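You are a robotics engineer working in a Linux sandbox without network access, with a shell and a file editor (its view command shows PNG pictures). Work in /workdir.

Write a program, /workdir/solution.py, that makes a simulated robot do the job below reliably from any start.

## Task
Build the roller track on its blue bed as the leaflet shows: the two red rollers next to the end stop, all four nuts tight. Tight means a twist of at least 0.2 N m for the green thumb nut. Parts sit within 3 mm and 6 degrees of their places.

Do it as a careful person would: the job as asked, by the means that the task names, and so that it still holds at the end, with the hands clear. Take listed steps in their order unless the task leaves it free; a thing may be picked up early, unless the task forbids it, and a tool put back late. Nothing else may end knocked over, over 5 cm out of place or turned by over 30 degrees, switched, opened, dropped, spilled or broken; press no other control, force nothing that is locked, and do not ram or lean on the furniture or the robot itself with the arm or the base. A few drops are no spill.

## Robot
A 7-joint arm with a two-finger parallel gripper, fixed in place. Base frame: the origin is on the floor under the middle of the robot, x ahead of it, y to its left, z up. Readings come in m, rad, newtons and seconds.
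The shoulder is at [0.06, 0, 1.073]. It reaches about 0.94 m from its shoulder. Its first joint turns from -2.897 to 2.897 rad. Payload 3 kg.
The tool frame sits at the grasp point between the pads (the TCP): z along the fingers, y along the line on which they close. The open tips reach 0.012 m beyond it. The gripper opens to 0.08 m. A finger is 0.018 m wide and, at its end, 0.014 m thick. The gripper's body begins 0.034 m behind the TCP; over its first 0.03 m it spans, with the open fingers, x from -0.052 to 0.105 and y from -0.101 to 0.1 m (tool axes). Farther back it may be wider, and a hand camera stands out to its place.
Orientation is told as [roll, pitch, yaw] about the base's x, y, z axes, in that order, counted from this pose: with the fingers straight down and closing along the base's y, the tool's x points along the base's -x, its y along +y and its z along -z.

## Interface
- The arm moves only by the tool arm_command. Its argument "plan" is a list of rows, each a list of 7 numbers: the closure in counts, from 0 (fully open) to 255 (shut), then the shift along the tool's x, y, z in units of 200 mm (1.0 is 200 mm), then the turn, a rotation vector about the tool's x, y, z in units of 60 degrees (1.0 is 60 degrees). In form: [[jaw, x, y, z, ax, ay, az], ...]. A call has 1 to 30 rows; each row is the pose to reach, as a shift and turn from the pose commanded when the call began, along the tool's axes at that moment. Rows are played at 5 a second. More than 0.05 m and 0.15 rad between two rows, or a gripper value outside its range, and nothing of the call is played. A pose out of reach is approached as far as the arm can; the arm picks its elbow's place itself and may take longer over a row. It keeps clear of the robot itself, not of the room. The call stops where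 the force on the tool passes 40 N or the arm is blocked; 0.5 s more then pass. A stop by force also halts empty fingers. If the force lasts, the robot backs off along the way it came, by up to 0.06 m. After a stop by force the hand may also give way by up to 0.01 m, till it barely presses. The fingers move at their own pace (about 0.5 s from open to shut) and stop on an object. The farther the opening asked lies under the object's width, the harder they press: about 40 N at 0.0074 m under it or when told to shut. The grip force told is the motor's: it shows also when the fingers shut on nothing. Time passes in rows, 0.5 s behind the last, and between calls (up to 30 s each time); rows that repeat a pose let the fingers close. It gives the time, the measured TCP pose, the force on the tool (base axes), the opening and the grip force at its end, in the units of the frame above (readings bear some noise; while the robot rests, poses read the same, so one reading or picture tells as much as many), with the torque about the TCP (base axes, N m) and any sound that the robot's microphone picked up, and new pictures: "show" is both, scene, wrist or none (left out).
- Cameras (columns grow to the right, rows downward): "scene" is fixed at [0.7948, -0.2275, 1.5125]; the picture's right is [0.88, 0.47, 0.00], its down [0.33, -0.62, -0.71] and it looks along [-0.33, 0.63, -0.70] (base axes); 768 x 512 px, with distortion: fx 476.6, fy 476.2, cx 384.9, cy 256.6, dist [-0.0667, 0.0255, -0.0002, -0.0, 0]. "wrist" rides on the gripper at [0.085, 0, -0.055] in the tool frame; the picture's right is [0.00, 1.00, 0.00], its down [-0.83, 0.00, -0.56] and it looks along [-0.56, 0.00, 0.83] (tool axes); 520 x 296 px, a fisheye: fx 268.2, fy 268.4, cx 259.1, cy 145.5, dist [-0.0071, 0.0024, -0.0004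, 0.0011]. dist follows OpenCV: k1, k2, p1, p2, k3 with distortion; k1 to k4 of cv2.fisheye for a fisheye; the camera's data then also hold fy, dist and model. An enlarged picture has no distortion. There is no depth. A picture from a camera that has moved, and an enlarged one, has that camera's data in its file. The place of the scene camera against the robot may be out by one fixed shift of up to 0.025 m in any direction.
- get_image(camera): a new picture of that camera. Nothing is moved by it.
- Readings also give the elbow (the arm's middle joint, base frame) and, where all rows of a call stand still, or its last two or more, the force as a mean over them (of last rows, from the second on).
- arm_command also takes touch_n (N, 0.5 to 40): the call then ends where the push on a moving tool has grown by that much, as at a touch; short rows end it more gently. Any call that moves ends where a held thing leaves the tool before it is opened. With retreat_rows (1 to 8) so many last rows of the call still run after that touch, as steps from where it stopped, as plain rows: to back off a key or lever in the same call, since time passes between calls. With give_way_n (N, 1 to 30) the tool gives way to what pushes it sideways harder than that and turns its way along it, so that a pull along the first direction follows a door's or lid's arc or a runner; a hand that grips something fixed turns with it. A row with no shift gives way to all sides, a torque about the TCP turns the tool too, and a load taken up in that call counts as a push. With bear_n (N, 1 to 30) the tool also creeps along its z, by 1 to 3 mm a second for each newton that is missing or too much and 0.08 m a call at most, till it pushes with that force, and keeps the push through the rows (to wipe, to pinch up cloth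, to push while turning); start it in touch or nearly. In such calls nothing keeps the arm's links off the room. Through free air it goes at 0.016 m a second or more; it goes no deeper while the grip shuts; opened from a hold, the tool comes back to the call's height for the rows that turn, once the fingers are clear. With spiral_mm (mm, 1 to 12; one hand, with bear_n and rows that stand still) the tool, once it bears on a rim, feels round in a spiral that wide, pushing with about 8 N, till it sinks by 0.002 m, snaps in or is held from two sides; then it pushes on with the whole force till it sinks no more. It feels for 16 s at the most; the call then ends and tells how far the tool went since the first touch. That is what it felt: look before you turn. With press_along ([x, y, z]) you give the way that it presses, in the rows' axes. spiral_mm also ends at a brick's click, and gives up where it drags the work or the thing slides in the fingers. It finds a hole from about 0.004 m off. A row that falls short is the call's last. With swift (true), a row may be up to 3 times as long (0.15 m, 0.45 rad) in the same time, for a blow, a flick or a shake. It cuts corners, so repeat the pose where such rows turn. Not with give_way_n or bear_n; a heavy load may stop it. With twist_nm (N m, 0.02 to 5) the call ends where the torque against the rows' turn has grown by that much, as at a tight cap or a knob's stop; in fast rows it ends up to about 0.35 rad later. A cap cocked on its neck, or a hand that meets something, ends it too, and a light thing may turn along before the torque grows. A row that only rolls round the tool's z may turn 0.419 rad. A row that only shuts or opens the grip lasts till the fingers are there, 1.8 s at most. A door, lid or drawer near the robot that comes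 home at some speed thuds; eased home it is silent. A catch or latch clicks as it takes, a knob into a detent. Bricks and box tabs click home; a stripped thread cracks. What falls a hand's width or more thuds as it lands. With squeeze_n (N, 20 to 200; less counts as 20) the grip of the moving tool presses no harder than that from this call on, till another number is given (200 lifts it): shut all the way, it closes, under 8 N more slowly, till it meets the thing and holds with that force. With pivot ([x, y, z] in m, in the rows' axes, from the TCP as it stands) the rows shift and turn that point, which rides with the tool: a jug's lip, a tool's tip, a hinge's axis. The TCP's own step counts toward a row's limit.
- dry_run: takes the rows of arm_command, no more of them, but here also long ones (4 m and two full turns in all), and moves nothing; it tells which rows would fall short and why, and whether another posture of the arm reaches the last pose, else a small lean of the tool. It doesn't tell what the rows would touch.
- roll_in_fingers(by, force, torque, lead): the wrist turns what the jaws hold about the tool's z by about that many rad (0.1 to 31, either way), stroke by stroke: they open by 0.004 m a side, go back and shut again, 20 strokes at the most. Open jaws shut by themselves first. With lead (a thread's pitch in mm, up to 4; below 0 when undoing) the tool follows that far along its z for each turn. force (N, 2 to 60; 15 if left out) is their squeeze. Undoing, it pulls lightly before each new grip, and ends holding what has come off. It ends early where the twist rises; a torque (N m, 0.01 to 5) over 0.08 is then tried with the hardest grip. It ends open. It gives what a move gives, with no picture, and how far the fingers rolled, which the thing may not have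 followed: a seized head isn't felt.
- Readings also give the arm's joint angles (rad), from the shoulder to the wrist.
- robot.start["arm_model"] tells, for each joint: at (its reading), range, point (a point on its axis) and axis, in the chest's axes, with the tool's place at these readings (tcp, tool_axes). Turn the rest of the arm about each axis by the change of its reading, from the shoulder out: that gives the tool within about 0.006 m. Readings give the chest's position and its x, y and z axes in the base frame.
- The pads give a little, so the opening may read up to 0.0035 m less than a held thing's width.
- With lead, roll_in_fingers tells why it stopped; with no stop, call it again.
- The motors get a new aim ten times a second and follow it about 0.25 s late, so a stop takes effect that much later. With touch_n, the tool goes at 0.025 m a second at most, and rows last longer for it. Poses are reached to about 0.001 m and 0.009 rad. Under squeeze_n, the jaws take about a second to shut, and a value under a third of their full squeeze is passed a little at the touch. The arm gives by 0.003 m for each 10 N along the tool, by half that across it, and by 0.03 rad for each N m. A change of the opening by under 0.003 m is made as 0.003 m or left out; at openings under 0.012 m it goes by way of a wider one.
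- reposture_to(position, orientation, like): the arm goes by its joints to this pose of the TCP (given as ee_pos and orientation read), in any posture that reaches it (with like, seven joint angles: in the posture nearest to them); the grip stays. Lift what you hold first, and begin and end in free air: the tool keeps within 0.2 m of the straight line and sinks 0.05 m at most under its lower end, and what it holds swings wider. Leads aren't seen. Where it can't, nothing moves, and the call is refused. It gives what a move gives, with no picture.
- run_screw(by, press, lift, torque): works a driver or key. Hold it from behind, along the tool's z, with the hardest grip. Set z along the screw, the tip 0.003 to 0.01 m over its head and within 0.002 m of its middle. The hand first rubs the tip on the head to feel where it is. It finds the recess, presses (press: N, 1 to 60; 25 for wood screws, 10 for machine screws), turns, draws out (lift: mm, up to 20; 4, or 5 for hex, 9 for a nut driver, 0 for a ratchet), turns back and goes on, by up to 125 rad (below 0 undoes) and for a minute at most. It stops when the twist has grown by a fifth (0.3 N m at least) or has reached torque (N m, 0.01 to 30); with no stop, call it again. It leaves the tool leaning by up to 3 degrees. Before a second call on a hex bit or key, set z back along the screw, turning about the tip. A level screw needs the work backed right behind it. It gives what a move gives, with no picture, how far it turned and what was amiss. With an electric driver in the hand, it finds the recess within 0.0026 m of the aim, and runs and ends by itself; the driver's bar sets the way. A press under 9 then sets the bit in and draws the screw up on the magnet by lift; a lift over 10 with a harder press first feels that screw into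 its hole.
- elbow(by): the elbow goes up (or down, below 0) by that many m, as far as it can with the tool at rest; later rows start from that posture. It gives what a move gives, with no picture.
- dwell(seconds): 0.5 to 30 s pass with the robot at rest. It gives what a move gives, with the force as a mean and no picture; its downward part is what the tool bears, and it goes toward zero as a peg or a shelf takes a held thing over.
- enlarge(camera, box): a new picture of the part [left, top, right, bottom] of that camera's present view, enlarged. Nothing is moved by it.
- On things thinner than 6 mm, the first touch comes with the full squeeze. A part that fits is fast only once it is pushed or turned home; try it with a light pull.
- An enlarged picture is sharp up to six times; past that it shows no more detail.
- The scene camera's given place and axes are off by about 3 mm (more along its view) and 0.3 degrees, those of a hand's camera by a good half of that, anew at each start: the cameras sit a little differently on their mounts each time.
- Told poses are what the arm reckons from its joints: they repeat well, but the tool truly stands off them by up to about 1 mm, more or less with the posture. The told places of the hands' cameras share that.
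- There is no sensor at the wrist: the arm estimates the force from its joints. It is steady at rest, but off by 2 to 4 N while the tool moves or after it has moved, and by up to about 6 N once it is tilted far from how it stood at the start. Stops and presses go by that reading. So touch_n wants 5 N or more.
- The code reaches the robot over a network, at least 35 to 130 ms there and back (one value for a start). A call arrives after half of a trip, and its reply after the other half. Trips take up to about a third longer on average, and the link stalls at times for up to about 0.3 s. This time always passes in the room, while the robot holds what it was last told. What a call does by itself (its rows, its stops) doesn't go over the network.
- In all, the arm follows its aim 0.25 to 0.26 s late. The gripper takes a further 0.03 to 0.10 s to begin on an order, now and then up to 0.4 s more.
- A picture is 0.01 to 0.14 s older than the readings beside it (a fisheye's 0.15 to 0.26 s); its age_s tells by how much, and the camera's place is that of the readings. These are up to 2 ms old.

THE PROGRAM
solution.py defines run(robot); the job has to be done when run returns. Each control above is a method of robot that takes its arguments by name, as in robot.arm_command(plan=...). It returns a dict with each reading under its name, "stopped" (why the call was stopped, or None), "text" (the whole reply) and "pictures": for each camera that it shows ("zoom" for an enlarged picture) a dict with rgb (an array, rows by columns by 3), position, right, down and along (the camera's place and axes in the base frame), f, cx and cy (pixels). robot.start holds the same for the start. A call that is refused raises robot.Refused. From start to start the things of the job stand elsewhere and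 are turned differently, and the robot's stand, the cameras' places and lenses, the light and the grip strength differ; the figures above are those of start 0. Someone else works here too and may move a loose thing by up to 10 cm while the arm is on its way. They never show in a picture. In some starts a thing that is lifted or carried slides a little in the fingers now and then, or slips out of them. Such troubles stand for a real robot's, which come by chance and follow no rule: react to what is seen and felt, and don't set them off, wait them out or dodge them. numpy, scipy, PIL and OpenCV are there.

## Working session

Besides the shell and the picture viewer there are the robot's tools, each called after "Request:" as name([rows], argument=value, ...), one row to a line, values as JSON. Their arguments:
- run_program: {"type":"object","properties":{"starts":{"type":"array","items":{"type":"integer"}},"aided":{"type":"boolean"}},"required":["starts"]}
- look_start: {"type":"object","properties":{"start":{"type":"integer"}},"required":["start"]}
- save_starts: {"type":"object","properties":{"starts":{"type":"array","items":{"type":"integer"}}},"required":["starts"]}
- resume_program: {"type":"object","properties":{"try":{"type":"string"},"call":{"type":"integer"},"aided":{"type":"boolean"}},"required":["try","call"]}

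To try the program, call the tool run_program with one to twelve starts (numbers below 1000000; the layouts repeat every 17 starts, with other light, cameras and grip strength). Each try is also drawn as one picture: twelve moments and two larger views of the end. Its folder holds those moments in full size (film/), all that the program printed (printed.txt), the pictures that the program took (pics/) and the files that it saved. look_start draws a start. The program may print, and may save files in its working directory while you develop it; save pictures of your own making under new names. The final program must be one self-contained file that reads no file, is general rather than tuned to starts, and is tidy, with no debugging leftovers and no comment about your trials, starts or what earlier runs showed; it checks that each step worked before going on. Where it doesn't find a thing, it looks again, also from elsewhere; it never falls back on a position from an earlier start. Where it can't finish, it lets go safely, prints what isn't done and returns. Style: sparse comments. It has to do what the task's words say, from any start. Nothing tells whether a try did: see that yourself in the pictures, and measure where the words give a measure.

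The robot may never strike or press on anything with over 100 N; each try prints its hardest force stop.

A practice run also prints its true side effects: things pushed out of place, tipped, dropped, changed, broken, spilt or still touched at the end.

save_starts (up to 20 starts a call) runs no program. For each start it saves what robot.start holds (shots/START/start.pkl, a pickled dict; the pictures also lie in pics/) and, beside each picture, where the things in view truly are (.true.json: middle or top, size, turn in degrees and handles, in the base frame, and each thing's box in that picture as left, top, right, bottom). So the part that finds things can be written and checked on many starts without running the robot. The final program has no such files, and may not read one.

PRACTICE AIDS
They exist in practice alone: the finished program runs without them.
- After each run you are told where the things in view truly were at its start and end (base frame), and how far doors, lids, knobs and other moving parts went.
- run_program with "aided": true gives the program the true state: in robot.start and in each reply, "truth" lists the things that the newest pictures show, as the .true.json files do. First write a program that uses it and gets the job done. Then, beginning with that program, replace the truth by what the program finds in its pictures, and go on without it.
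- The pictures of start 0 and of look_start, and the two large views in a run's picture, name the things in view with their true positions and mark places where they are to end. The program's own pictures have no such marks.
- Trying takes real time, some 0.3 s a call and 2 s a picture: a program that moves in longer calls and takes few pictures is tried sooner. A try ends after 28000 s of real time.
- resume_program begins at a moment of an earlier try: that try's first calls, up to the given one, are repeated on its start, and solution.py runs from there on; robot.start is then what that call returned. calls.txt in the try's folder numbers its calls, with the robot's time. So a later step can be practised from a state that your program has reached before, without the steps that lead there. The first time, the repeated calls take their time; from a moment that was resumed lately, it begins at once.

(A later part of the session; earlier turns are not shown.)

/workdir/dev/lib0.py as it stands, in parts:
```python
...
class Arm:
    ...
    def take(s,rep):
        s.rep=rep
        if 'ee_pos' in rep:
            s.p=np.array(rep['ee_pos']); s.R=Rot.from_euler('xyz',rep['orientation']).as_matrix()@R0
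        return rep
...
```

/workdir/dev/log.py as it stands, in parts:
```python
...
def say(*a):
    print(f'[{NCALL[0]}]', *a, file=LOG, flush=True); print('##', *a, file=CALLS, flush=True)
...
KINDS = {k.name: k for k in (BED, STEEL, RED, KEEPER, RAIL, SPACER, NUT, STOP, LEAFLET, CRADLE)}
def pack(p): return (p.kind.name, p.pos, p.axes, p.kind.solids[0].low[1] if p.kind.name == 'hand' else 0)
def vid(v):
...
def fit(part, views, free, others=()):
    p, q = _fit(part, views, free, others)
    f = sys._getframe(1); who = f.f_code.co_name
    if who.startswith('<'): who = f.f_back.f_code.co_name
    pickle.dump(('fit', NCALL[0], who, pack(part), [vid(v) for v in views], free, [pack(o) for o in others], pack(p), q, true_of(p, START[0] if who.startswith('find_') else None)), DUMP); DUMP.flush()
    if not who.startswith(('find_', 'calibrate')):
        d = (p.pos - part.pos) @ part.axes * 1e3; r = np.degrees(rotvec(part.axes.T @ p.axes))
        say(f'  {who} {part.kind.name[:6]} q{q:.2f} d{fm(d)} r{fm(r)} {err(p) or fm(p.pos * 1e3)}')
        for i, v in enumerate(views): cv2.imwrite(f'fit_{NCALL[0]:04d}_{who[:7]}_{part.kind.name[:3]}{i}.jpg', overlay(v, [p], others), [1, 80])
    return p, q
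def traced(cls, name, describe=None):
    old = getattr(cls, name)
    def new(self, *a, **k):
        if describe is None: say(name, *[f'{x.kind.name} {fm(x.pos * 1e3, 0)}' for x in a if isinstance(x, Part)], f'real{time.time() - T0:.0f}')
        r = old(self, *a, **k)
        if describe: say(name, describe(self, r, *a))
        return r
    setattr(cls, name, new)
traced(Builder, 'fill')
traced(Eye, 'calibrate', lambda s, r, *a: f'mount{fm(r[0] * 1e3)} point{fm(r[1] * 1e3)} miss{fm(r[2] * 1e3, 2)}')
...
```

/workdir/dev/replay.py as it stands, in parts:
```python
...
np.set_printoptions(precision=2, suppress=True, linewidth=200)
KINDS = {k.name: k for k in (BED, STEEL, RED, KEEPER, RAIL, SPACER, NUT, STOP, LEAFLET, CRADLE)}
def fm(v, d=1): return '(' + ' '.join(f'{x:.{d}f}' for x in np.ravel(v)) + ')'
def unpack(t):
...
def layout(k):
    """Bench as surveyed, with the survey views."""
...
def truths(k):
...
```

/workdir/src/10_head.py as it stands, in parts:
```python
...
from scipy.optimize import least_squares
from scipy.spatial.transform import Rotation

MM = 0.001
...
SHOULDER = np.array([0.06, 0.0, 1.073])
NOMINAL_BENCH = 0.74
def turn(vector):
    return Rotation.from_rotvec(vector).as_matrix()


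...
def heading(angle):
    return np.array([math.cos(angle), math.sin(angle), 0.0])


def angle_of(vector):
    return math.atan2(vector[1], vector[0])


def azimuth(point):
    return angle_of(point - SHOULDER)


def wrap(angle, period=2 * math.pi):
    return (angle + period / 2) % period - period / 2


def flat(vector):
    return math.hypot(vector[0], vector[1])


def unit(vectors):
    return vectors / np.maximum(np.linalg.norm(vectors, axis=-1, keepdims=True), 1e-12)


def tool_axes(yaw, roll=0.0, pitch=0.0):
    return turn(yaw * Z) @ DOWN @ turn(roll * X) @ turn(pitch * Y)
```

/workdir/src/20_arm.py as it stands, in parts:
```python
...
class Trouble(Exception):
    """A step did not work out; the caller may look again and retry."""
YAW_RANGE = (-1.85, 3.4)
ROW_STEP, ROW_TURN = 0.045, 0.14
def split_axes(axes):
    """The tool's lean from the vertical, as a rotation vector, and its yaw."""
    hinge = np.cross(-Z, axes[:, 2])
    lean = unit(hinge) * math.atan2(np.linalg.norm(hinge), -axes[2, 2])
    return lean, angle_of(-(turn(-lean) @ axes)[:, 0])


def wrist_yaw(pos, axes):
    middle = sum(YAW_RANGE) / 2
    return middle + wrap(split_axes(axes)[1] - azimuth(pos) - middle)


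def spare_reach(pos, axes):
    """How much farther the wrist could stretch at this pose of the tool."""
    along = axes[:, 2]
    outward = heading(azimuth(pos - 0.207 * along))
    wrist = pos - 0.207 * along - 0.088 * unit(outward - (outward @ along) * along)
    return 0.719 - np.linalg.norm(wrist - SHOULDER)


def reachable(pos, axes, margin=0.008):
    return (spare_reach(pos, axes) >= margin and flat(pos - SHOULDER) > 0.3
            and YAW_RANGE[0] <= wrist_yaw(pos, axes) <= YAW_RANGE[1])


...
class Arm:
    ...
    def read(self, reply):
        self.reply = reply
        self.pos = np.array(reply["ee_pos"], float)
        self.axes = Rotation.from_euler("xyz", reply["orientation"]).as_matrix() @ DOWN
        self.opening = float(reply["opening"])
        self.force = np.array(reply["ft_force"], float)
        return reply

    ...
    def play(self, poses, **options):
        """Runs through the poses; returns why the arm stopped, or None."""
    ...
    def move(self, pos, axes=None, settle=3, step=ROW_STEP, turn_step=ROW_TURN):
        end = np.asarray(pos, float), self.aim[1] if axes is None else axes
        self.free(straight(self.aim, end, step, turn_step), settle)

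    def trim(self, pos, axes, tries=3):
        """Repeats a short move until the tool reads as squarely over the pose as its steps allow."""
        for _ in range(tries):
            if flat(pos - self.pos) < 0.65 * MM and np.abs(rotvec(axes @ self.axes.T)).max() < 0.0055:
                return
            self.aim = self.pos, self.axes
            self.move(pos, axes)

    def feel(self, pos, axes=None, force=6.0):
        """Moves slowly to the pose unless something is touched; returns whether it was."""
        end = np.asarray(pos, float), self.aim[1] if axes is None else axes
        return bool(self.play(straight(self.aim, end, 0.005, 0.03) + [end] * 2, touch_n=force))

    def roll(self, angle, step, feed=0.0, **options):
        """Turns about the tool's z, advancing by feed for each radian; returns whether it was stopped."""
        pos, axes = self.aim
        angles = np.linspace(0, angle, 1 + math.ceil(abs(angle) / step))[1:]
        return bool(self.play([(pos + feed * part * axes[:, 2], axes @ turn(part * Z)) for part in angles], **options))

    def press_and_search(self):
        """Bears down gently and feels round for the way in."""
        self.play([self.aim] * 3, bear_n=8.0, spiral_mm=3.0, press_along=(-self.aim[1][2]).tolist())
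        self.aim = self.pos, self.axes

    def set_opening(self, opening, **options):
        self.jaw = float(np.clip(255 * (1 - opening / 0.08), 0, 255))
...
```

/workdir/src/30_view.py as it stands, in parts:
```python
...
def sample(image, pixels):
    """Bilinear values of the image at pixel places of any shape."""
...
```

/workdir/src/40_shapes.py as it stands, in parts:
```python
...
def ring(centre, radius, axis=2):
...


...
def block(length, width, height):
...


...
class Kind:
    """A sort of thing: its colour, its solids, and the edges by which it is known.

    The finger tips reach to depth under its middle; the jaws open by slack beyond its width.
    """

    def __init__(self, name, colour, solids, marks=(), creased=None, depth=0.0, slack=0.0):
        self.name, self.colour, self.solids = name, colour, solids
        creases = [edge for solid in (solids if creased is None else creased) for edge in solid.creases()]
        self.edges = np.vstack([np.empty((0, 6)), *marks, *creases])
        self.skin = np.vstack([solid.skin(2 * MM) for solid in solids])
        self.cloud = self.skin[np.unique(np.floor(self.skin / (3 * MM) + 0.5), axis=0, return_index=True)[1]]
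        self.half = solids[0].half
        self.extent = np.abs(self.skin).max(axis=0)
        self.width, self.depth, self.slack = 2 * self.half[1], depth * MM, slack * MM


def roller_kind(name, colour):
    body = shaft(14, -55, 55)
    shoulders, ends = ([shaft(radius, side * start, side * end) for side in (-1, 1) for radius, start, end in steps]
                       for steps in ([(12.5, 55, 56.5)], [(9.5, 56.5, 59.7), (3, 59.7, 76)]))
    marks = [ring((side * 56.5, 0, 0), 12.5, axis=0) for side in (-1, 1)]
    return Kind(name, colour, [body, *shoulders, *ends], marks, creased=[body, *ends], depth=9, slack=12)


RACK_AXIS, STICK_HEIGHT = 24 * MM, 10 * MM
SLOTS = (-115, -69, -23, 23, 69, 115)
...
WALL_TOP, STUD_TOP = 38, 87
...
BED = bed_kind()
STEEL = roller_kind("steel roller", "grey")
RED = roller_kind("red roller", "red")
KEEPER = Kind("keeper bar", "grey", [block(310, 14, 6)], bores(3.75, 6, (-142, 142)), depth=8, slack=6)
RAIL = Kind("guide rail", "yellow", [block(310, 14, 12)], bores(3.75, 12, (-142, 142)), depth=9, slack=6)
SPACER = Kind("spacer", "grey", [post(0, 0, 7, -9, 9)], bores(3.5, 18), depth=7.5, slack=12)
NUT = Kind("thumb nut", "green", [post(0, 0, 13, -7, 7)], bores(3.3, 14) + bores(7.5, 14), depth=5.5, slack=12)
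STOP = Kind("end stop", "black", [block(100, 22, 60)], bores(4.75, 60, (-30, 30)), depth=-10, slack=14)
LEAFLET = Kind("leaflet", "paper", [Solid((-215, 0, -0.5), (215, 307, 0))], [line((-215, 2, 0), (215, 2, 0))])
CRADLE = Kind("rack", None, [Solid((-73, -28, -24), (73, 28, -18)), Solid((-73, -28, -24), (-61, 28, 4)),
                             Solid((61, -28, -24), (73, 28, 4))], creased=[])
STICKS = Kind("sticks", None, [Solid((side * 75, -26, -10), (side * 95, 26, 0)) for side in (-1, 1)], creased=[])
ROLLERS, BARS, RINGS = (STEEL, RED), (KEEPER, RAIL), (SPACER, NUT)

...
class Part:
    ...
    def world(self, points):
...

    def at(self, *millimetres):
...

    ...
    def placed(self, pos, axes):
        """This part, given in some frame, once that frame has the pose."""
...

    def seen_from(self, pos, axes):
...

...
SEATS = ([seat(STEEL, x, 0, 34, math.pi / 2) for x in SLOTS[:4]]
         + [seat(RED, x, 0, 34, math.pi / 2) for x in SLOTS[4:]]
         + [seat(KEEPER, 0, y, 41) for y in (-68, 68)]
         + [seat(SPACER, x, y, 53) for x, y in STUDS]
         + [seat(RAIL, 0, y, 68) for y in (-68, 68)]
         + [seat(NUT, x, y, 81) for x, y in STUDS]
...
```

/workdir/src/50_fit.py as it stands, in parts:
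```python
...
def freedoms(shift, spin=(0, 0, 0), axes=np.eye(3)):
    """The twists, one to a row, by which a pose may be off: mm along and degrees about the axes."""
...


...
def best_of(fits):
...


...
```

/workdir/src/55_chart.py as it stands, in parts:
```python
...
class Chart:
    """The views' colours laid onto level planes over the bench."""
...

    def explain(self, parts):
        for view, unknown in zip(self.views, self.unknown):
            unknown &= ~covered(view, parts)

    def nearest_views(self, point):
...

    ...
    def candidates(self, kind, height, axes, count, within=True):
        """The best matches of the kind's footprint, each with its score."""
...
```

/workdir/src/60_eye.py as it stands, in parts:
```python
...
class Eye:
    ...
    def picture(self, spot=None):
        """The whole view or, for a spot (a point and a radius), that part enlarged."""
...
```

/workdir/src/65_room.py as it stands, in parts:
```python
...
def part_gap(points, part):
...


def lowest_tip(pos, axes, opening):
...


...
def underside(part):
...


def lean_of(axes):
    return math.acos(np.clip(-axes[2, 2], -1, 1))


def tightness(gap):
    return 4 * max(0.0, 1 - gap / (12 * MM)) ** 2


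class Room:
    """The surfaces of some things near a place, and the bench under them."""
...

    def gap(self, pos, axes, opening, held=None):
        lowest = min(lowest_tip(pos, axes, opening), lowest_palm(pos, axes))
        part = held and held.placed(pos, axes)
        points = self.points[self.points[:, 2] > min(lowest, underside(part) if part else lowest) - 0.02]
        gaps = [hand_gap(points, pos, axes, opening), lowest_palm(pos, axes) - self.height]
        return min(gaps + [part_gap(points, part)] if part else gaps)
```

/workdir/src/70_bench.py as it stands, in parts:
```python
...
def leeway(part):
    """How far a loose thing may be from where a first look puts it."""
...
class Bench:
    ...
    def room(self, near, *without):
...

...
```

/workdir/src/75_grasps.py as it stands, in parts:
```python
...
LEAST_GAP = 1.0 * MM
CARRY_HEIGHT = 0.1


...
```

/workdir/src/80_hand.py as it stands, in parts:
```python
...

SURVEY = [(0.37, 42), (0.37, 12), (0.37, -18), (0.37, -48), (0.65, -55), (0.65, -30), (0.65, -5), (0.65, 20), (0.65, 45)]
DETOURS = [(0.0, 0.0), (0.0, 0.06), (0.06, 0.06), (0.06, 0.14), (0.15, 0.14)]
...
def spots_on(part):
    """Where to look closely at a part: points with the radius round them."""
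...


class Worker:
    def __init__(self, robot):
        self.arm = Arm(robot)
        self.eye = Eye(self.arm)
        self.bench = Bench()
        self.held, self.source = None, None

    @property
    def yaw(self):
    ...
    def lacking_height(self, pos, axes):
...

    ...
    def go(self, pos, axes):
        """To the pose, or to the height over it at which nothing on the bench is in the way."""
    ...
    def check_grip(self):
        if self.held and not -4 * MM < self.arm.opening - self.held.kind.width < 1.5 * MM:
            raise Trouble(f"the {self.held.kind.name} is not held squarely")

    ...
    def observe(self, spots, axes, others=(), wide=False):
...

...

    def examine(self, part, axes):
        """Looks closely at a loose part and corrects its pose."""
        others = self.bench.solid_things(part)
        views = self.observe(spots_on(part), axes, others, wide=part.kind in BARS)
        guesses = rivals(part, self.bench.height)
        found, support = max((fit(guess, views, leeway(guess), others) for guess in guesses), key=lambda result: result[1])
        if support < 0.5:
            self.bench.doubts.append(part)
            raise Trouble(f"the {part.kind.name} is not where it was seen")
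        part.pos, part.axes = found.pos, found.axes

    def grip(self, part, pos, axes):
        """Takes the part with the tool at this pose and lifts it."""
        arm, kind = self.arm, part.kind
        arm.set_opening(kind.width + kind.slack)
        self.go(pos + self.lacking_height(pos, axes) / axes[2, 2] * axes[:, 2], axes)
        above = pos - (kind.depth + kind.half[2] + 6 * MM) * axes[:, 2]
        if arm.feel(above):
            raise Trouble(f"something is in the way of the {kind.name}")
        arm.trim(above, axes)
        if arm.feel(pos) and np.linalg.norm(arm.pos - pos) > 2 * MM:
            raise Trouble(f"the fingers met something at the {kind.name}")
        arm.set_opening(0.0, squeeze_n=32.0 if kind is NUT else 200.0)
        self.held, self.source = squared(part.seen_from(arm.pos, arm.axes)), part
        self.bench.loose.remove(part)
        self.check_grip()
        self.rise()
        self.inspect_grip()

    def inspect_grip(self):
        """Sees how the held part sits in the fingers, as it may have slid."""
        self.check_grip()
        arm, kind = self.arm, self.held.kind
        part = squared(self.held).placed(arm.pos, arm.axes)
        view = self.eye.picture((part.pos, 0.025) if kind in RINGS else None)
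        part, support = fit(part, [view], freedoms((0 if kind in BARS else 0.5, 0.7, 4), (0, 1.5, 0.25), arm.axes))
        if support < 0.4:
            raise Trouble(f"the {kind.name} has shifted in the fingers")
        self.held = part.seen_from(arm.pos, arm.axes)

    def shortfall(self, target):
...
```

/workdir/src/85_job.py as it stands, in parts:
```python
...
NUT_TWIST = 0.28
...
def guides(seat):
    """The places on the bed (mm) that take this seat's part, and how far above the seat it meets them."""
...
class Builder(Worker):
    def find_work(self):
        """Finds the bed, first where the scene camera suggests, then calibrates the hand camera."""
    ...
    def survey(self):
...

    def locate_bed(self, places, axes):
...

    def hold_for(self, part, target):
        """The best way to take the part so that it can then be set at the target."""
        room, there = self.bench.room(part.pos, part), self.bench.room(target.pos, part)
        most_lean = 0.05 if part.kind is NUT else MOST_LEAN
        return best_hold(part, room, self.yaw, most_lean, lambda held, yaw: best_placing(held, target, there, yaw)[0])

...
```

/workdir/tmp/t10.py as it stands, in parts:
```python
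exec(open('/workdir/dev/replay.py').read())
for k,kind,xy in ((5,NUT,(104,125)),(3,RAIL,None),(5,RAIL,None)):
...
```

```bash
cd /workdir; cp -r src tmp/src_ctx2; python3 - <<'EOF'
def sub(path, old, new):
    s=open(path).read(); assert s.count(old)==1, (path, old, s.count(old)); open(path,'w').write(s.replace(old,new))
sub('src/20_arm.py','''    def roll(self, angle, step, feed=0.0, **options):
        """Turns about the tool's z, advancing by feed for each radian; returns whether it was stopped."""
        pos, axes = self.aim
        angles = np.linspace(0, angle, 1 + math.ceil(abs(angle) / step))[1:]
        return bool(self.play([(pos + feed * part * axes[:, 2], axes @ turn(part * Z)) for part in angles], **options))
''','''    def screw(self, angle, step=0.4, feed=0.0, **options):
        """Turns clockwise round the upright, sinking by feed for each radian; returns whether it was stopped."""
        pos, axes = self.aim
        down, step = (axes[:, 2], step) if lean_of(axes) < 0.03 else (-Z, min(step, ROW_TURN))
        angles = np.linspace(0, angle, 1 + math.ceil(abs(angle) / step))[1:]
        return bool(self.play([(pos + feed * part * down, turn(part * down) @ axes) for part in angles], **options))
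''')
sub('src/65_room.py','''def lean_of(axes):
    return math.acos(np.clip(-axes[2, 2], -1, 1))


''','')
sub('src/10_head.py','''def tool_axes(''','''def lean_of(axes):
    return math.acos(np.clip(-axes[2, 2], -1, 1))


def both_ways(*amounts):
    return [0.0, *(sign * amount for amount in amounts for sign in (1, -1))]


def tool_axes(''')
sub('src/65_room.py','''    def gap(self, pos''','''    def floor_under(self, part):
        local = np.abs(part.local(self.points))
        under = (local[:, :2] < 12 * MM).all(axis=1) & (self.points[:, 2] < underside(part) + MM)
        return self.points[under, 2].max(initial=self.height)

    def gap(self, pos''')
EOF
cat > src/70_grasps.py <<'EOF'


# ---------------------------------------------------------------- choosing how to hold things

LEAST_GAP = 1.0 * MM
MOST_LEAN = math.radians(48)


def level_axes(part):
    return turn(angle_of(part.axes[:, 0]) * Z)


def is_upright(part):
    return abs(part.axes[2, 2]) > 0.85


def spins(kind):
    return np.arange(24) * math.pi / 12 if kind in RINGS else (0.0, math.pi)


def holds(part, floor):
    """Poses of the tool that grip the part above the floor, each with its cost."""
    kind = part.kind
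    rolls = both_ways(8, 15, 20, 24, 27, 30) if kind in ROLLERS else [0.0]
    slides = both_ways(10, 20) if kind in ROLLERS else both_ways(25, 50) if kind is RAIL else [0.0]
    for yaw, roll, pitch in itertools.product(spins(kind), rolls, both_ways(10, 20, 30, 45)):
        axes = part.axes @ tool_axes(yaw, math.radians(roll), math.radians(pitch))
        if lean_of(axes) <= MOST_LEAN and (roll or abs(axes[2, 1]) < 0.2):
            for slide in slides:
                pos = part.at(slide, 0, 0) + (kind.depth - 12 * MM) * axes[:, 2]
                sunk = max(0.0, floor + 1.5 * MM - lowest_tip(pos, axes, kind.width + kind.slack))
                cost = (roll / 25) ** 2 + (pitch / 18) ** 2 + (abs(pitch) / 10 if kind in BARS else 0) + abs(slide) / 20
                yield cost + sunk / (10 * MM), pos + sunk / axes[2, 2] * axes[:, 2], axes


def squared(held):
    """The held part, in the tool's frame, as the pads line it up."""
    up = unit(held.axes[:, 2] * [1, 0, 1])
    return Part(held.kind, held.pos * [1, 0, 1], np.c_[np.cross(Y, up), Y, up])


def tool_pose(held, target, spin=0.0):
    """Where the tool must be for the held part to lie at the target."""
    axes = target.axes @ turn(spin * Z) @ held.axes.T
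    return target.pos - axes @ held.pos, axes


def release_rise(held, target, pos, axes):
    """A keeper is let go above its seat, as the finger tips would meet the rollers."""
    return max(0.0, target.pos[2] - lowest_tip(pos, axes, held.kind.width)) if held.kind is KEEPER else 0.0


def best_placing(held, target, room, near_yaw):
    """The cost and the spin about the target's upright at which the held part is best set there."""
    best = math.inf, None
    options = [(spin, *tool_pose(held, target, spin)) for spin in spins(held.kind)]
    for cost, spin, pos, axes in sorted((0.1 * abs(wrist_yaw(pos, axes) - near_yaw), spin, pos, axes) for spin, pos, axes in options):
        pos = pos + release_rise(held, target, pos, axes) * Z
        if cost < best[0] and reachable(pos, axes, 4 * MM) and reachable(pos + 0.07 * Z, axes, 2 * MM):
            gap = room.gap(pos, axes, held.kind.width + 2 * MM)
            cost += tightness(gap) + 0.5 * tightness(spare_reach(pos, axes) / 2)
            if gap > 0 and cost < best[0]:
                best = cost, spin
    return best


def best_hold(part, room, near_yaw, use=lambda pos, axes: 0.0):
    """The pose in which the part is best taken, or None; use adds what a hold costs later on."""
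    best = math.inf, None
    options = [(cost + 0.1 * abs(wrist_yaw(pos, axes) - near_yaw), pos, axes)
               for cost, pos, axes in holds(part, room.floor_under(part)) if reachable(pos, axes, 5 * MM)]
    for cost, pos, axes in sorted(options, key=lambda option: option[0]):
        if cost >= best[0]:
            break
        gap = math.inf
        for offset in (0 * Z, -0.02 * axes[:, 2], -0.05 * axes[:, 2], 0.015 * Z, 0.04 * Z):
            if gap > LEAST_GAP and cost + tightness(gap) < best[0]:
                gap = min(gap, room.gap(pos + offset, axes, part.kind.width + part.kind.slack))
        cost += tightness(gap) + 0.5 * tightness(spare_reach(pos, axes) / 2)
        if gap > LEAST_GAP and cost < best[0]:
            best = min(best, (cost + use(pos, axes), (pos, axes)), key=lambda option: option[0])
    return best[1]


def best_stroke(target, room):
    """Where a nut on its stud is turned from, and how far; the tool leans where it must."""
    best, yaws = (0.0, None, None), np.linspace(YAW_RANGE[0] + 0.1, YAW_RANGE[1] - 0.1, 51)
    for pitch in np.radians(both_ways(12, 22, 32)):
        pos = target.pos + (underside(target) + 3 * MM - lowest_tip(target.pos, tool_axes(0, 0, pitch), 0)) * Z
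        turns = [tool_axes(azimuth(pos) + yaw, 0, pitch) for yaw in yaws]
        clear = [reachable(pos, axes, 5 * MM) and room.gap(pos, axes, NUT.width + 0.01) > 2.5 * MM for axes in turns]
        for free, run in itertools.groupby(range(len(yaws)), key=clear.__getitem__):
            run = list(run)
            if free and yaws[run[-1]] - yaws[run[0]] > best[0] + 0.25:
                best = yaws[run[-1]] - yaws[run[0]], pos, turns[run[-1]]
        if best[0] > 1.4:
            break
    return best


def tipping_pose(held, bed, room):
    """Where a bar that is held on its side rests across the bed's walls, so that it falls flat when let go."""
    best = LEAST_GAP, None
    for across, yaw, roll in itertools.product(both_ways(12, 24), (-math.pi / 2, math.pi / 2), (-0.84, 0.84)):
        axes = bed.axes @ tool_axes(yaw, roll)
        part = held.placed(np.zeros(3), axes)
        pos = bed.at(0, across, WALL_TOP) - part.pos + (part.pos[2] - underside(part)) * Z
        if reachable(pos, axes) and reachable(pos + 0.1 * Z, axes):
            gap = min(room.gap(pos, axes, 0.026), room.gap(pos + 0.01 * Z, axes, 0.026, held))
            best = max(best, (gap, (pos, axes)), key=lambda option: option[0])
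    return best[1]
EOF
rm src/75_grasps.py; git mv 2>/dev/null; mv src/70_bench.py src/75_bench.py; cat tmp/t9.py | head -3 >/dev/null
```

```text
(no output)
```

```bash
cd /workdir; python3 - <<'EOF'
def sub(path, old, new):
    s=open(path).read(); assert s.count(old)==1, (path, old, s.count(old)); open(path,'w').write(s.replace(old,new))
sub('src/40_shapes.py','''def __init__(self, name, colour, solids, marks=(), creased=None, depth=0.0, slack=0.0):
        self.name, self.colour, self.solids = name, colour, solids
''','''def __init__(self, name, colour, solids, marks=(), creased=None, depth=0.0, slack=0.0, usual=None):
        self.name, self.colour, self.solids, self.usual = name, colour, solids, usual or self
''')
sub('src/40_shapes.py','''    The finger tips reach to depth under its middle; the jaws open by slack beyond its width.
''','''    The finger tips reach to depth under its middle; the jaws open by slack beyond its width.
    A bar that lies on edge is a sort of its own, with the flat bar as its usual one.
''')
sub('src/40_shapes.py','''RACK_AXIS, STICK_HEIGHT''','''def edge_kind(bar):
    length, width, height = 2 * bar.half / MM
    marks = [ring((x, side * height / 2, 0), 3.75, axis=1) for x in (-142, 142) for side in (-1, 1)]
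    return Kind(bar.name, bar.colour, [block(length, height, width)], marks, depth=1, slack=8, usual=bar)


RACK_AXIS, STICK_HEIGHT''')
sub('src/40_shapes.py','''ROLLERS, BARS, RINGS = (STEEL, RED), (KEEPER, RAIL), (SPACER, NUT)''','''ON_EDGE = {bar: edge_kind(bar) for bar in (KEEPER, RAIL)}
ROLLERS, BARS, RINGS = (STEEL, RED), (*ON_EDGE, *ON_EDGE.values()), (SPACER, NUT)''')
sub('src/40_shapes.py','depth=9, slack=12)\n\n\n','depth=9, slack=9)\n\n\n')
sub('src/65_room.py','''    def gap(self, pos''','''    def rested(self, part):
        """The part, raised as far as it takes to lie on these surfaces."""
        points = part.world(part.kind.cloud)
        near = self.points[(np.abs(self.points - part.pos) < np.abs(points - part.pos).max(axis=0) + (0.003, 0.003, 1)).all(axis=1)]
        pairs = cKDTree(points[:, :2]).sparse_distance_matrix(cKDTree(near[:, :2]), 2 * MM, output_type="ndarray")
        return Part(part.kind, part.pos + (near[pairs["j"], 2] - points[pairs["i"], 2]).max(initial=0.0) * Z, part.axes)

    def gap(self, pos''')
sub('src/10_head.py','from scipy.spatial.transform','from scipy.spatial import cKDTree\nfrom scipy.spatial.transform')
EOF
cat > src/75_bench.py <<'EOF'


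# ---------------------------------------------------------------- what is where

def first_step(kind):
    return next(index for index, seat in enumerate(SEATS) if seat.kind is kind)


def rivals(part, room):
    """The ways in which a thing with this footprint may lie, the usual one first, each with its leeway."""
    kind, axes = part.kind.usual, level_axes(part)

    def lying(kind, level):
        return Part(kind, np.array([*part.pos[:2], room.height + level + kind.half[2]]), axes)

    if kind in ROLLERS:
        guesses, shift, spin = [lying(kind, RACK_AXIS - kind.half[2]), lying(kind, 0.0)], (6, 5, 0.6), (0, 0, 2)
    elif kind in BARS:
        guesses, shift, spin = [lying(kind, STICK_HEIGHT), lying(kind, 0.0), lying(ON_EDGE[kind], 0.0)], (8, 6, 2), (0, 1.2, 1.5)
    else:
        guesses, shift, spin = [lying(kind, 0.0)], (7, 7, 0.6), (0, 0, 0 if kind in RINGS else 6)
    found = [(guess, freedoms(shift, spin, axes)) for guess in guesses]
    perched = room.rested(guesses[0])
    if perched.pos[2] > guesses[0].pos[2] + 3 * MM:
        found.append((perched, freedoms((*shift[:2], 4), (0, 0 if kind in RINGS else 2, spin[2]), axes)))
    return found


def identify(part, views, room, others):
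    """The rival that the views bear out best, with its support."""
    fits = [fit(guess, views, free, others) for guess, free in rivals(part, room)]
    return best_of((found, support - 0.05 * min(rank, 1)) for rank, (found, support) in enumerate(fits))


class Bench:
    """The bed with what is built on it, the fixtures and the loose parts."""

    def __init__(self):
        self.height = NOMINAL_BENCH
        self.bed, self.leaflet, self.chart = None, None, None
        self.stands, self.loose, self.built = [], [], []
        self.doubts, self.failed_holds = [], []

    def on_bed(self, seats):
        return [seat.placed(self.bed.pos, self.bed.axes) for seat in seats]

    def things(self, *without):
        things = [self.bed, self.leaflet, *self.stands, *self.loose, *self.on_bed(self.built)]
        return [thing for thing in things if thing and thing not in without]

    def solid_things(self, *without):
        return self.things(*self.stands, *without)

    def room(self, near, *without):
        return Room(self.things(*without), self.height, near)

    def open_seats(self):
        """The leaflet's remaining steps. The far bar goes first, as the near one would be in the hand's way."""
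        def order(seat):
            return first_step(seat.kind), -flat(self.bed.world(seat.pos) - SHOULDER) * (seat.kind in BARS)
        return sorted((seat for seat in SEATS if seat not in self.built), key=order)

    def find_bed(self, chart):
        guesses = [self.bed] if self.bed else []
        for guess, _ in chart.candidates(BED, 0.0, np.eye(3), 2):
            guesses += [guess, Part(BED, guess.at(16, 0, 0), guess.axes @ turn(math.pi * Z))]
        bed, support = best_of(fit(guess, chart.views, freedoms((12, 8, 2), (0, 0, 3), guess.axes),
                                   [seat.placed(guess.pos, guess.axes) for seat in self.built]) for guess in guesses)
        if support > 0.55:
            self.bed = bed
        return support > 0.55

    def find_leaflet(self, chart):
        offsets = chart.places - self.bed.pos
        behind = (np.linalg.norm(offsets, axis=2) < 0.4) & (offsets @ heading(azimuth(self.bed.pos)) > 0.05)
        for guess, score in chart.candidates(LEAFLET, 0.0, turn(math.radians(60) * X), 1, behind):
            if score > 0.45:
                self.leaflet, _ = fit(guess, chart.views, freedoms((50, 12, 0), (0, 0, 3), level_axes(guess)), [self.bed])

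    def find_loose(self, chart, kind):
        """The likeliest things of this kind, as many as are still to be fitted."""
        wanted, found = sum(seat.kind is kind for seat in self.open_seats()), []
        level = rivals(Part(kind, np.zeros(3), np.eye(3)), Room([], 0.0))[0][0].pos[2]
        for guess, score in chart.candidates(kind, level, np.eye(3), wanted + 3) if wanted else []:
            part, support = identify(guess, chart.nearest_views(guess.pos), self.room(guess.pos), self.solid_things())
            doubt = sum(other.kind.usual is kind and flat(other.pos - part.pos) < 0.01 for other in self.doubts)
            found.append((score + support - 0.2 * doubt, part))
        for merit, part in sorted(found, key=lambda entry: -entry[0]):
            alike = [other for other in self.loose if other.kind.usual is kind]
            if merit > 0.9 and len(alike) < wanted and all(flat(other.pos - part.pos) > 0.012 for other in alike):
                self.loose.append(part)
                chart.explain([part])

    def take_stock(self, chart, kinds=(RED, RAIL, NUT, STOP, KEEPER, STEEL, SPACER)):
        self.chart, self.loose = chart, []
        if not self.leaflet:
            chart.explain([self.bed])
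            self.find_leaflet(chart)
        chart.explain(self.solid_things())
        for kind in kinds:
            self.find_loose(chart, kind)
        for part in self.loose:
            self.note_stand(part)

    def stand_of(self, part):
        """The piece of the rack, or of the sticks, that a part at this height must be lying on."""
        lift = underside(part) - self.height
        if part.kind in ROLLERS and abs(lift + part.kind.half[2] - RACK_AXIS) < 3 * MM:
            return Part(CRADLE, part.pos, level_axes(part))
        if part.kind in BARS and abs(lift - STICK_HEIGHT) < 3 * MM:
            return Part(STICKS, part.pos - part.kind.half[2] * Z, level_axes(part))
        return None

    def note_stand(self, part):
        if stand := self.stand_of(part):
            self.stands = [other for other in self.stands if flat(other.pos - stand.pos) > 0.02] + [stand]

    def hold_for(self, part, target, near_yaw, *without):
        """The best way to take the part so that it can then be set at the target."""
        there = self.room(target.pos, part, *without)

        def later_cost(pos, axes):
            failures = sum(np.linalg.norm(pos - other) < 8 * MM and abs(axes[:, 1] @ turned[:, 1]) > 0.9
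                           and axes[:, 2] @ turned[:, 2] > 0.99 for other, turned in self.failed_holds)
            return failures + best_placing(squared(part.seen_from(pos, axes)), target, there, wrist_yaw(pos, axes))[0]

        return best_hold(part, self.room(part.pos, part, *without), near_yaw, later_cost)

    def stays_free(self, part):
        """Whether the part can be taken from where it lies once the track has grown up to its step."""
        track = [self.bed, *self.on_bed(SEATS[:first_step(part.kind)])]
        fixed = track + self.stands + ([self.leaflet] if self.leaflet else [])
        clear = part_gap(Room(track, self.height).points, part) > 0
        return clear and best_hold(part, Room(fixed, self.height, part.pos), 1.0) is not None

    def places_aside(self, part):
        """Where the part could lie for a while: in the rack, or on bare bench away from other things."""
        kind, chart = part.kind, self.chart
        if kind in ROLLERS:
            cradles = [stand for stand in self.stands if stand.kind is CRADLE
                       and all(flat(other.pos - stand.pos) > 0.04 for other in self.loose)]
            yield from (Part(kind, cradle.pos, cradle.axes) for cradle in sorted(cradles, key=lambda c: flat(c.pos - SHOULDER)))
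        clearance = chart.clearance(Room(self.things(part), self.height).points)
        spots = chart.places[::5, ::5].reshape(-1, 3)
        spots = spots[np.abs(np.linalg.norm((spots - SHOULDER)[:, :2], axis=1) - 0.55) < 0.19]
        yaws = [0.0] if kind in RINGS else np.arange(0, math.pi, 0.1)
        along = np.linspace(-1, 1, 15)[:, None, None] * (kind.extent[0] - kind.extent[1])
        spare = np.array([sample(clearance, chart.cells(spots + along * heading(yaw))).min(axis=0) for yaw in yaws]) - kind.extent[1]
        merit = np.where(spare > 12 * MM, np.minimum(spare, 0.06) - 0.05 * np.linalg.norm(spots - part.pos, axis=1), -math.inf)
        for _ in range(8):
            turned, spot = np.unravel_index(merit.argmax(), merit.shape)
            if np.isfinite(merit[turned, spot]):
                yield Part(kind, np.array([*spots[spot, :2], self.height + kind.half[2]]), turn(yaws[turned] * Z))
            merit[:, np.linalg.norm(spots - spots[spot], axis=1) < 0.05] = -math.inf
EOF
python3 - <<'EOF'
def sub(path, old, new):
    s=open(path).read(); assert s.count(old)==1, (path, old, s.count(old)); open(path,'w').write(s.replace(old,new))
sub('/workdir/src/55_chart.py','''    def explain(self''','''    def cells(self, points):
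        return (points - self.places[0, 0])[..., :2] / self.cell

    def clearance(self, points):
        """For each place how far the bench round it is bare and free of these points."""
        free = np.uint8(cv2.blur(self.bare, (3, 3)) > 0.6)
        free[tuple(np.clip(np.round(self.cells(points)), 0, len(free) - 1).astype(int).T[::-1])] = 0
        return cv2.distanceTransform(free, cv2.DIST_L2, 5) * self.cell

    def explain(self''')
EOF
python3 - <<'EOF'
s=open('/workdir/src/80_hand.py').read()
i=s.index('    def examine(self')
s=s[:i]+'''    def examine(self, part, axes):
        """Looks closely at a loose part and corrects what is known of it."""
        bench = self.bench
        others = bench.solid_things(part)
        views = self.observe(spots_on(part), axes, others, wide=part.kind in BARS)
        found, support = identify(part, views, bench.room(part.pos, part), others)
        if support < 0.5:
            bench.doubts.append(part)
            raise Trouble(f"the {part.kind.name} is not where it was seen")
        part.kind, part.pos, part.axes = found.kind, found.pos, found.axes
        bench.note_stand(part)

    def grip(self, part, pos, axes):
        """Takes the part with the tool at this pose and lifts it."""
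        arm, kind = self.arm, part.kind
        arm.set_opening(kind.width + kind.slack)
        self.go(pos + self.lacking_height(pos, axes) / axes[2, 2] * axes[:, 2], axes)
        above = pos - (kind.depth + kind.half[2] + 6 * MM) * axes[:, 2]
        if not arm.feel(above):
            arm.trim(above, axes)
            arm.feel(pos)
        if (np.linalg.norm(arm.pos - pos) > 2.5 * MM
                or not fits_jaws(kind, arm.set_opening(0.0, squeeze_n=200.0))):
            self.bench.failed_holds.append((pos, axes))
            arm.set_opening(kind.width + kind.slack)
            raise Trouble(f"the fingers could not take the {kind.name}")
        self.held, self.source = squared(part.seen_from(arm.pos, arm.axes)), (arm.pos, arm.axes)
        self.bench.loose.remove(part)
        self.rise()
        self.inspect_grip()

    def inspect_grip(self):
        """Sees how the held part sits in the fingers, as it may have slid down."""
        self.check_grip()
        arm, kind = self.arm, self.held.kind
        part, across = squared(self.held).placed(arm.pos, arm.axes), arm.axes[:, 1]
        ahead = unit(np.cross(across, Z))
        free = freedoms((0 if kind in BARS else 0.5, 0.7, 4), (0, 1.5, 0.25), np.c_[ahead, across, np.cross(ahead, across)])
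        part, support = fit(part, [self.eye.picture((part.pos, 0.025) if kind in RINGS else None)], free)
        if support < 0.45:
            raise Trouble(f"the {kind.name} has shifted in the fingers")
        self.held = part.seen_from(arm.pos, arm.axes)

    def shortfall(self, target):
        return self.held.placed(self.arm.pos, self.arm.axes).pos[2] - target.pos[2]

    def lower(self, target, spin, entry, allowed):
        """Brings the held part down on the target from entry above it; returns whether it is within allowed of it."""
        arm = self.arm
        pos, axes = tool_pose(self.held, target, spin)
        self.go(pos, axes)
        self.inspect_grip()
        pos, axes = tool_pose(self.held, target, spin)
        rise = release_rise(self.held, target, pos, axes)
        above, end = pos + (entry + 9 * MM) * Z, pos + (rise or -2.5 * MM) * Z
        if arm.feel(above, axes):
            return False
        arm.trim(above, axes)
        for searching in (True, True, False):
            arm.feel(np.array([*arm.aim[0][:2], end[2]]))
            if self.shortfall(target) > rise + allowed:
                self.inspect_grip()
            if self.shortfall(target) <= rise + allowed:
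                return True
            if not (searching and entry):
                return False
            arm.press_and_search()

    def let_go(self, spare=6 * MM):
        opening, self.held = self.held.kind.width + (4 * MM if self.held.kind in ROLLERS else spare), None
        self.arm.set_opening(opening)

    def set_down(self, pos, axes):
        """Lowers the held part until it touches, at about this pose of the tool, and lets go."""
        self.go(pos, axes)
        if not self.arm.feel(pos + 0.015 * Z, axes):
            self.arm.trim(pos + 0.015 * Z, axes)
            self.arm.feel(pos - 3 * MM * Z)
        if self.arm.pos[2] > pos[2] + 0.012:
            raise Trouble(f"the {self.held.kind.name} could not be set down")
        part = self.held.placed(self.arm.pos, self.arm.axes)
        self.bench.loose.append(part)
        self.let_go()
        self.rise()
        return part
'''
s=s.replace('''        if self.held and not -4 * MM < self.arm.opening - self.held.kind.width < 1.5 * MM:''','''        if self.held and not fits_jaws(self.held.kind, self.arm.opening):''')
s=s.replace('''class Worker:''','''def fits_jaws(kind, opening):
    return -4 * MM < opening - kind.width < 1.5 * MM


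class Worker:''')
s=s.replace('''SURVEY = [''','''CARRY_HEIGHT = 0.1
SURVEY = [''')
open('/workdir/src/80_hand.py','w').write(s)

s=open('/workdir/src/85_job.py').read()
s=s.replace('''MOST_LEAN = math.radians(48)
''','''MOST_SETBACKS = 12
''')
i=s.index('    def hold_for(self')
s=s[:i]+'''    def take(self, part, target):
        """Lifts the part if it can be held so as to reach the target; returns whether it was."""
        bench = self.bench
        if hold := bench.hold_for(part, target, self.yaw):
            self.examine(part, hold[1])
            if part.kind is target.kind and (hold := bench.hold_for(part, target, self.yaw)):
                self.grip(part, *hold)
        return self.held is not None

    def put_at(self, place):
        _, spin = best_placing(self.held, place, self.bench.room(place.pos), self.yaw)
        if spin is not None:
            self.set_down(*tool_pose(self.held, place, spin))
        return spin is not None

    def move_aside(self, part):
        for place in self.bench.places_aside(part):
            if self.bench.stays_free(place) and self.take(part, place):
                if self.put_at(place):
                    return
                break
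        raise Trouble(f"the {part.kind.name} could not be moved aside")

    def tip_over(self, part):
        """Lays a bar that lies on edge flat across the bare bed."""
        bench = self.bench
        there = bench.room(bench.bed.pos, part)
        hold = best_hold(part, bench.room(part.pos, part), self.yaw,
                         lambda pos, axes: 0.0 if tipping_pose(squared(part.seen_from(pos, axes)), bench.bed, there) else math.inf)
        if not hold:
            raise Trouble(f"the {part.kind.name} cannot be turned over")
        self.grip(part, *hold)
        pose = tipping_pose(self.held, bench.bed, there)
        if not pose:
            raise Trouble(f"there is no room to turn the {part.kind.name} over")
        self.go(*pose)
        self.arm.feel(pose[0] - 1.5 * MM * Z, pose[1])
        tilted = self.held.placed(self.arm.pos, self.arm.axes)
        if underside(tilted) > bench.height + (WALL_TOP + 4) * MM:
            raise Trouble(f"the {part.kind.name} did not reach the bed")
        self.let_go(14 * MM)
        self.arm.feel(self.arm.aim[0] - 0.025 * self.arm.axes[:, 2], force=10.0)
        part.kind, part.axes = part.kind.usual, level_axes(tilted)
        part.pos = np.array([*tilted.pos[:2], bench.height + WALL_TOP * MM + part.kind.half[2]])
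        bench.loose.append(part)

    def prepare(self):
        """While the bed is bare, deals with parts that could not be taken later on."""
        bench = self.bench
        for part in list(bench.loose):
            if part.kind in BARS and not bench.stand_of(part):
                self.examine(part, tool_axes(facing_yaw(part)))
            if part.kind is not part.kind.usual:
                self.tip_over(part)
            if part.kind not in ROLLERS and not bench.stays_free(part):
                self.move_aside(part)

    def fetch(self, seat):
        """Lifts a part for the seat, after moving aside what is in the way."""
        bench, [target] = self.bench, self.bench.on_bed([seat])
        parts = sorted((part for part in bench.loose if part.kind is seat.kind), key=lambda part: flat(part.pos - SHOULDER))
        if any(self.take(part, target) for part in parts):
            return
        for part in parts:
            others = sorted((other for other in bench.loose if other is not part), key=lambda other: flat(other.pos - part.pos))
            for other in others[:3]:
                if bench.hold_for(part, target, self.yaw, other):
                    self.move_aside(other)
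                    if self.take(part, target):
                        return
        raise Trouble(f"no {seat.kind.name} can be taken" if parts else f"no {seat.kind.name} was found")

    def insert(self, seat):
        bench, (places, entry) = self.bench, guides(seat)
        for _ in range(3):
            [target] = bench.on_bed([seat])
            _, spin = best_placing(self.held, target, bench.room(target.pos), self.yaw)
            if spin is None:
                raise Trouble(f"there is no room to fit the {seat.kind.name}")
            self.locate_bed(places, tool_pose(self.held, target, spin)[1])
            if self.lower(*bench.on_bed([seat]), spin, entry, 9 * MM if seat.kind is NUT else 1.6 * MM):
                return self.let_go()
            self.rise()
        raise Trouble(f"the {seat.kind.name} did not go into its place")

    def tighten(self, seat):
        """Runs the nut down in strokes, until it also resists a slow twist."""
        arm, [target] = self.arm, self.bench.on_bed([seat])
        stroke, pos, axes = best_stroke(target, self.bench.room(target.pos))
        if stroke < 0.5:
            raise Trouble("there is no room to turn the nut")
        self.rise()
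        arm.set_opening(NUT.width + 10 * MM)
        self.go(pos, axes)
        if arm.feel(pos, axes):
            raise Trouble("the fingers did not get round the nut")
        turned, resisted = 0.0, False
        while turned < 70:
            arm.trim(pos, axes)
            if not fits_jaws(NUT, arm.set_opening(0.0, squeeze_n=32.0)):
                arm.set_opening(NUT.width + 10 * MM)
                raise Trouble("the nut is not on its stud")
            start = self.yaw
            tight = resisted and arm.screw(0.45, 0.03, twist_nm=NUT_TWIST)
            resisted = not tight and arm.screw(stroke - (start - self.yaw), feed=MM / math.tau, twist_nm=NUT_TWIST)
            arm.set_opening(NUT.width + 10 * MM)
            if tight:
                return
            turned += max(start - self.yaw, 0.5)
            arm.screw(self.yaw - start)
            arm.move(pos, axes)
        raise Trouble("the nut does not get tight")

    def is_seated(self, seat):
        [target] = self.bench.on_bed([seat])
        others = self.bench.solid_things()
        views = self.observe(spots_on(target), tool_axes(split_axes(self.arm.axes)[1]), wide=seat.kind in BARS)
        free = freedoms((1, 1, 4), (0, 0 if seat.kind in RINGS else 1.5, 0 if seat.kind in RINGS else 0.5), target.axes)
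        part, support = fit(target, views, free, others)
        ends = np.array([(side * seat.kind.extent[0], 0, 0) for side in (-1, 1)])
        return support > 0.55 and np.linalg.norm(part.world(ends) - target.world(ends), axis=1).max() < 2.6 * MM

    def fill(self, seat):
        self.fetch(seat)
        self.insert(seat)
        if seat.kind is NUT:
            self.tighten(seat)
        if not self.is_seated(seat):
            raise Trouble(f"the {seat.kind.name} does not sit in its place")
        self.bench.built.append(seat)

    def unload(self):
        """Sets down what is still in the hand, if possible where it was taken."""
        if self.held and self.arm.opening < 2 * MM:
            self.held = None
        if self.held:
            try:
                self.set_down(*self.source)
            except Trouble:
                if self.held and not any(map(self.put_at, self.bench.places_aside(self.held.placed(*self.source)))):
                    raise

    def build(self):
        bench, setbacks, unsure = self.bench, 0, False
        self.find_work()
        while bench.open_seats() and setbacks <= MOST_SETBACKS:
            try:
                if unsure:
                    self.unload()
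                    self.survey()
                    unsure = False
                if not bench.built:
                    self.prepare()
                self.fill(bench.open_seats()[0])
            except Trouble as trouble:
                print(f"Setback: {trouble}.")
                setbacks, unsure = setbacks + 1, True


def run(robot):
    Builder(robot).build()
'''
open('/workdir/src/85_job.py','w').write(s)
s=open('/workdir/src/70_grasps.py').read()
s=s.replace('''def spins(kind):''','''def facing_yaw(part):
    """The yaw of the tool along the part that is well inside the wrist's range."""
    middle = azimuth(part.pos) + sum(YAW_RANGE) / 2
    return middle + wrap(angle_of(part.axes[:, 0]) - middle, math.pi)


def spins(kind):''')
open('/workdir/src/70_grasps.py','w').write(s)

s=open('/workdir/dev/log.py').read()
s=s.replace("KINDS = {k.name: k for k in (BED, STEEL, RED, KEEPER, RAIL, SPACER, NUT, STOP, LEAFLET, CRADLE)}\n","")
s=s.replace("def pack(p): return (p.kind.name, p.pos","def pack(p): return (p.kind.name + '!' * (p.kind is not p.kind.usual), p.pos")
s=s.replace("""    f = sys._getframe(1); who = f.f_code.co_name
    if who.startswith('<'): who = f.f_back.f_code.co_name
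""","""    f = sys._getframe(1)
    while f.f_code.co_name.startswith(('<', 'identify', 'best_of')): f = f.f_back
    who = f.f_code.co_name
""")
s=s.replace("traced(Builder, 'fill')","""for name in ('fill', 'move_aside', 'tip_over', 'unload', 'tighten'): traced(Builder, name)
_init = Trouble.__init__
Trouble.__init__ = lambda s, m: say('TROUBLE', m) or _init(s, m)""")
s=s.replace("{part.kind.name[:6]} q{q:.2f}","{part.kind.name[:6]}{'!' * (p.kind is not p.kind.usual)} z{(p.pos[2] - .74) * 1e3:.0f} q{q:.2f}")
open('/workdir/dev/log.py','w').write(s)
s=open('/workdir/dev/replay.py').read()
s=s.replace("LEAFLET, CRADLE)}","LEAFLET, CRADLE, STICKS)}; KINDS.update({k.name + '!': e for k, e in ON_EDGE.items()})")
open('/workdir/dev/replay.py','w').write(s)
EOF
./build.sh dev/log.py
cat > tmp/t9.py <<'EOF'
exec(open('/workdir/dev/replay.py').read())
for k in map(int,sys.argv[1:]):
    b,V=layout(k); t0=time.time()
    T=truths(k); out=[]
    b.chart=Chart(V,SHOULDER*[1,1,0]+.5*heading(azimuth(b.bed.pos))+b.height*Z,.62)
    for p in b.loose:
        if p.kind is STEEL:
            t=min([t for t in T if t.kind is STEEL],key=lambda t:flat(t.pos-p.pos)); p.pos,p.axes=t.pos,t.axes
        if not is_upright(p): p.kind,p.axes=ON_EDGE[p.kind],level_axes(p)
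        b.note_stand(p)
    def aside(p):
        for pl in b.places_aside(p):
            if b.stays_free(pl) and b.hold_for(p,pl,1.):
                out.append(f'[{p.kind.name[:3]}->'+fm(b.bed.local(pl.pos)[:2]*1e3,0)+'%.0f]'%math.degrees(angle_of(b.bed.axes.T@pl.axes[:,0]))); p.pos,p.axes=pl.pos,pl.axes; return
        out.append(f'[{p.kind.name[:3]} NOASIDE]')
    for p in b.loose:
        if p.kind is not p.kind.usual:
            there=b.room(b.bed.pos,p)
            h=best_hold(p,b.room(p.pos,p),1.,lambda pos,axes:0. if tipping_pose(squared(p.seen_from(pos,axes)),b.bed,there) else math.inf)
            out.append('tip'+str(bool(h)))
            held=squared(p.seen_from(*h)); pose=tipping_pose(held,b.bed,there); t=held.placed(*pose); out.append('g%.0f'%(there.gap(*pose,.026)*1e3)+fm(b.bed.local(t.pos)*1e3,0))
            p.kind,p.axes,p.pos=p.kind.usual,level_axes(t),np.array([*t.pos[:2],b.height+.044])
        if p.kind not in ROLLERS and not b.stays_free(p): aside(p)
    for seat in b.open_seats():
        [target]=b.on_bed([seat]); parts=sorted((p for p in b.loose if p.kind is seat.kind),key=lambda p:flat(p.pos-SHOULDER))
        tag=''
        for part in parts:
            if h:=b.hold_for(part,target,1.): break
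        else:
            part=parts[0]; tag='BLOCKED'
            for o in sorted(b.loose,key=lambda o:flat(o.pos-part.pos))[1:4]:
                if b.hold_for(part,target,1.,o):
                    aside(o); h=b.hold_for(part,target,1.); tag='' if h else tag; break
        if h:
            room=b.room(part.pos,part); g=room.gap(*h,part.kind.width+part.kind.slack); held=squared(part.seen_from(*h))
            l=math.degrees(lean_of(h[1]))
            if l>1 or g<.0025 or abs(held.pos[0])>.005: out.append(f'{seat.kind.name[:3]}:L{l:.0f}g{g*1e3:.0f}'+(f'x{held.pos[0]*1e3:.0f}' if abs(held.pos[0])>.005 else '')+(f'z{held.pos[2]*1e3:.0f}' if held.pos[2]>.008 else ''))
        else: out.append(f'{seat.kind.name[:3]}:{tag}'+fm(b.bed.local(part.pos)[:2]*1e3,0))
        b.loose.remove(part)
        if seat.kind is NUT:
            st,pos,axes=best_stroke(target,b.room(target.pos))
            if st<5: out.append('S%.1f/%.0f'%(st,math.degrees(lean_of(axes)) if st else -1))
        b.built.append(seat)
    print(k,*out,'%.0fs'%(time.time()-t0),flush=True)
EOF
(python3 tmp/t9.py 0 1 2 3 4 5 6 7 8 > tmp/o1 2>&1 &) ; python3 tmp/t9.py 9 10 11 12 13 14 15 16; sleep 45; cat tmp/o1
```

```text
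1614 solution.py
9 ste:L13g2 spa:L10g12 thu:L10g17 31s
10 tipTrue g2(0 0 47) [gui->(360 95)46] spa:L10g12 spa:L10g40 31s
11 ste:L10g7 spa:L10g26 spa:L30g28z9 [thu->(319 -206)38] spa:L10g8 25s
12 [red->(-321 -63)-6] ste:L18g1 kee:L10g4 spa:L10g11 thu:L10g15 S2.1/0 34s
13 ste:L10g7 spa:L10g30 gui:L2g4 thu:L20g8z9 39s
14 spa:L20g22 thu:L10g24z8 25s
15 ste:L15g2x-20 kee:L0g2 31s
16 [red->(-314 -186)-5] ste:L22g1x-10z10 spa:L10g14 gui:L1g5x25 30s
0 [red->(-277 -219)11] ste:L31g1x-10z15 spa:L10g23 spa:L30g11z9 thu:L10g10 S0.9/12 24s
1 ste:L18g1 spa:L10g28 gui:L0g1 32s
2 ste:L8g3 spa:L10g13 spa:L10g23 spa:L20g11 thu:L10g15 thu:L20g13z9 24s
3 [red->(-329 -125)-0] ste:L31g1x-9z15 gui:L0g6x50 30s
4 [red->(-228 -296)13] ste:L26g1z10 kee:L10g3 spa:L20g19 [end->(440 11)-172] spa:L30g8z9 gui:L10g4 thu:L20g15z9 S0.6/32 thu:L10g11z8 thu:L30g25z11 32s
5 [thu->(265 20)45] ste:L18g1x-20z9 red:L10g6 gui:L0g13x-50 thu:L30g24z11 36s
6 [red->(-287 -198)6] ste:L30g2z12 spa:L10g15 spa:L10g27 thu:L10g14z8 thu:L10g16z8 S1.3/12 thu:L10g29z8 S1.3/12 28s
7 ste:L10g6 thu:L20g24z9 33s
8 [gui->(441 -48)92] spa:L10g7 thu:L10g14z8 thu:L10g44z8 25s
```

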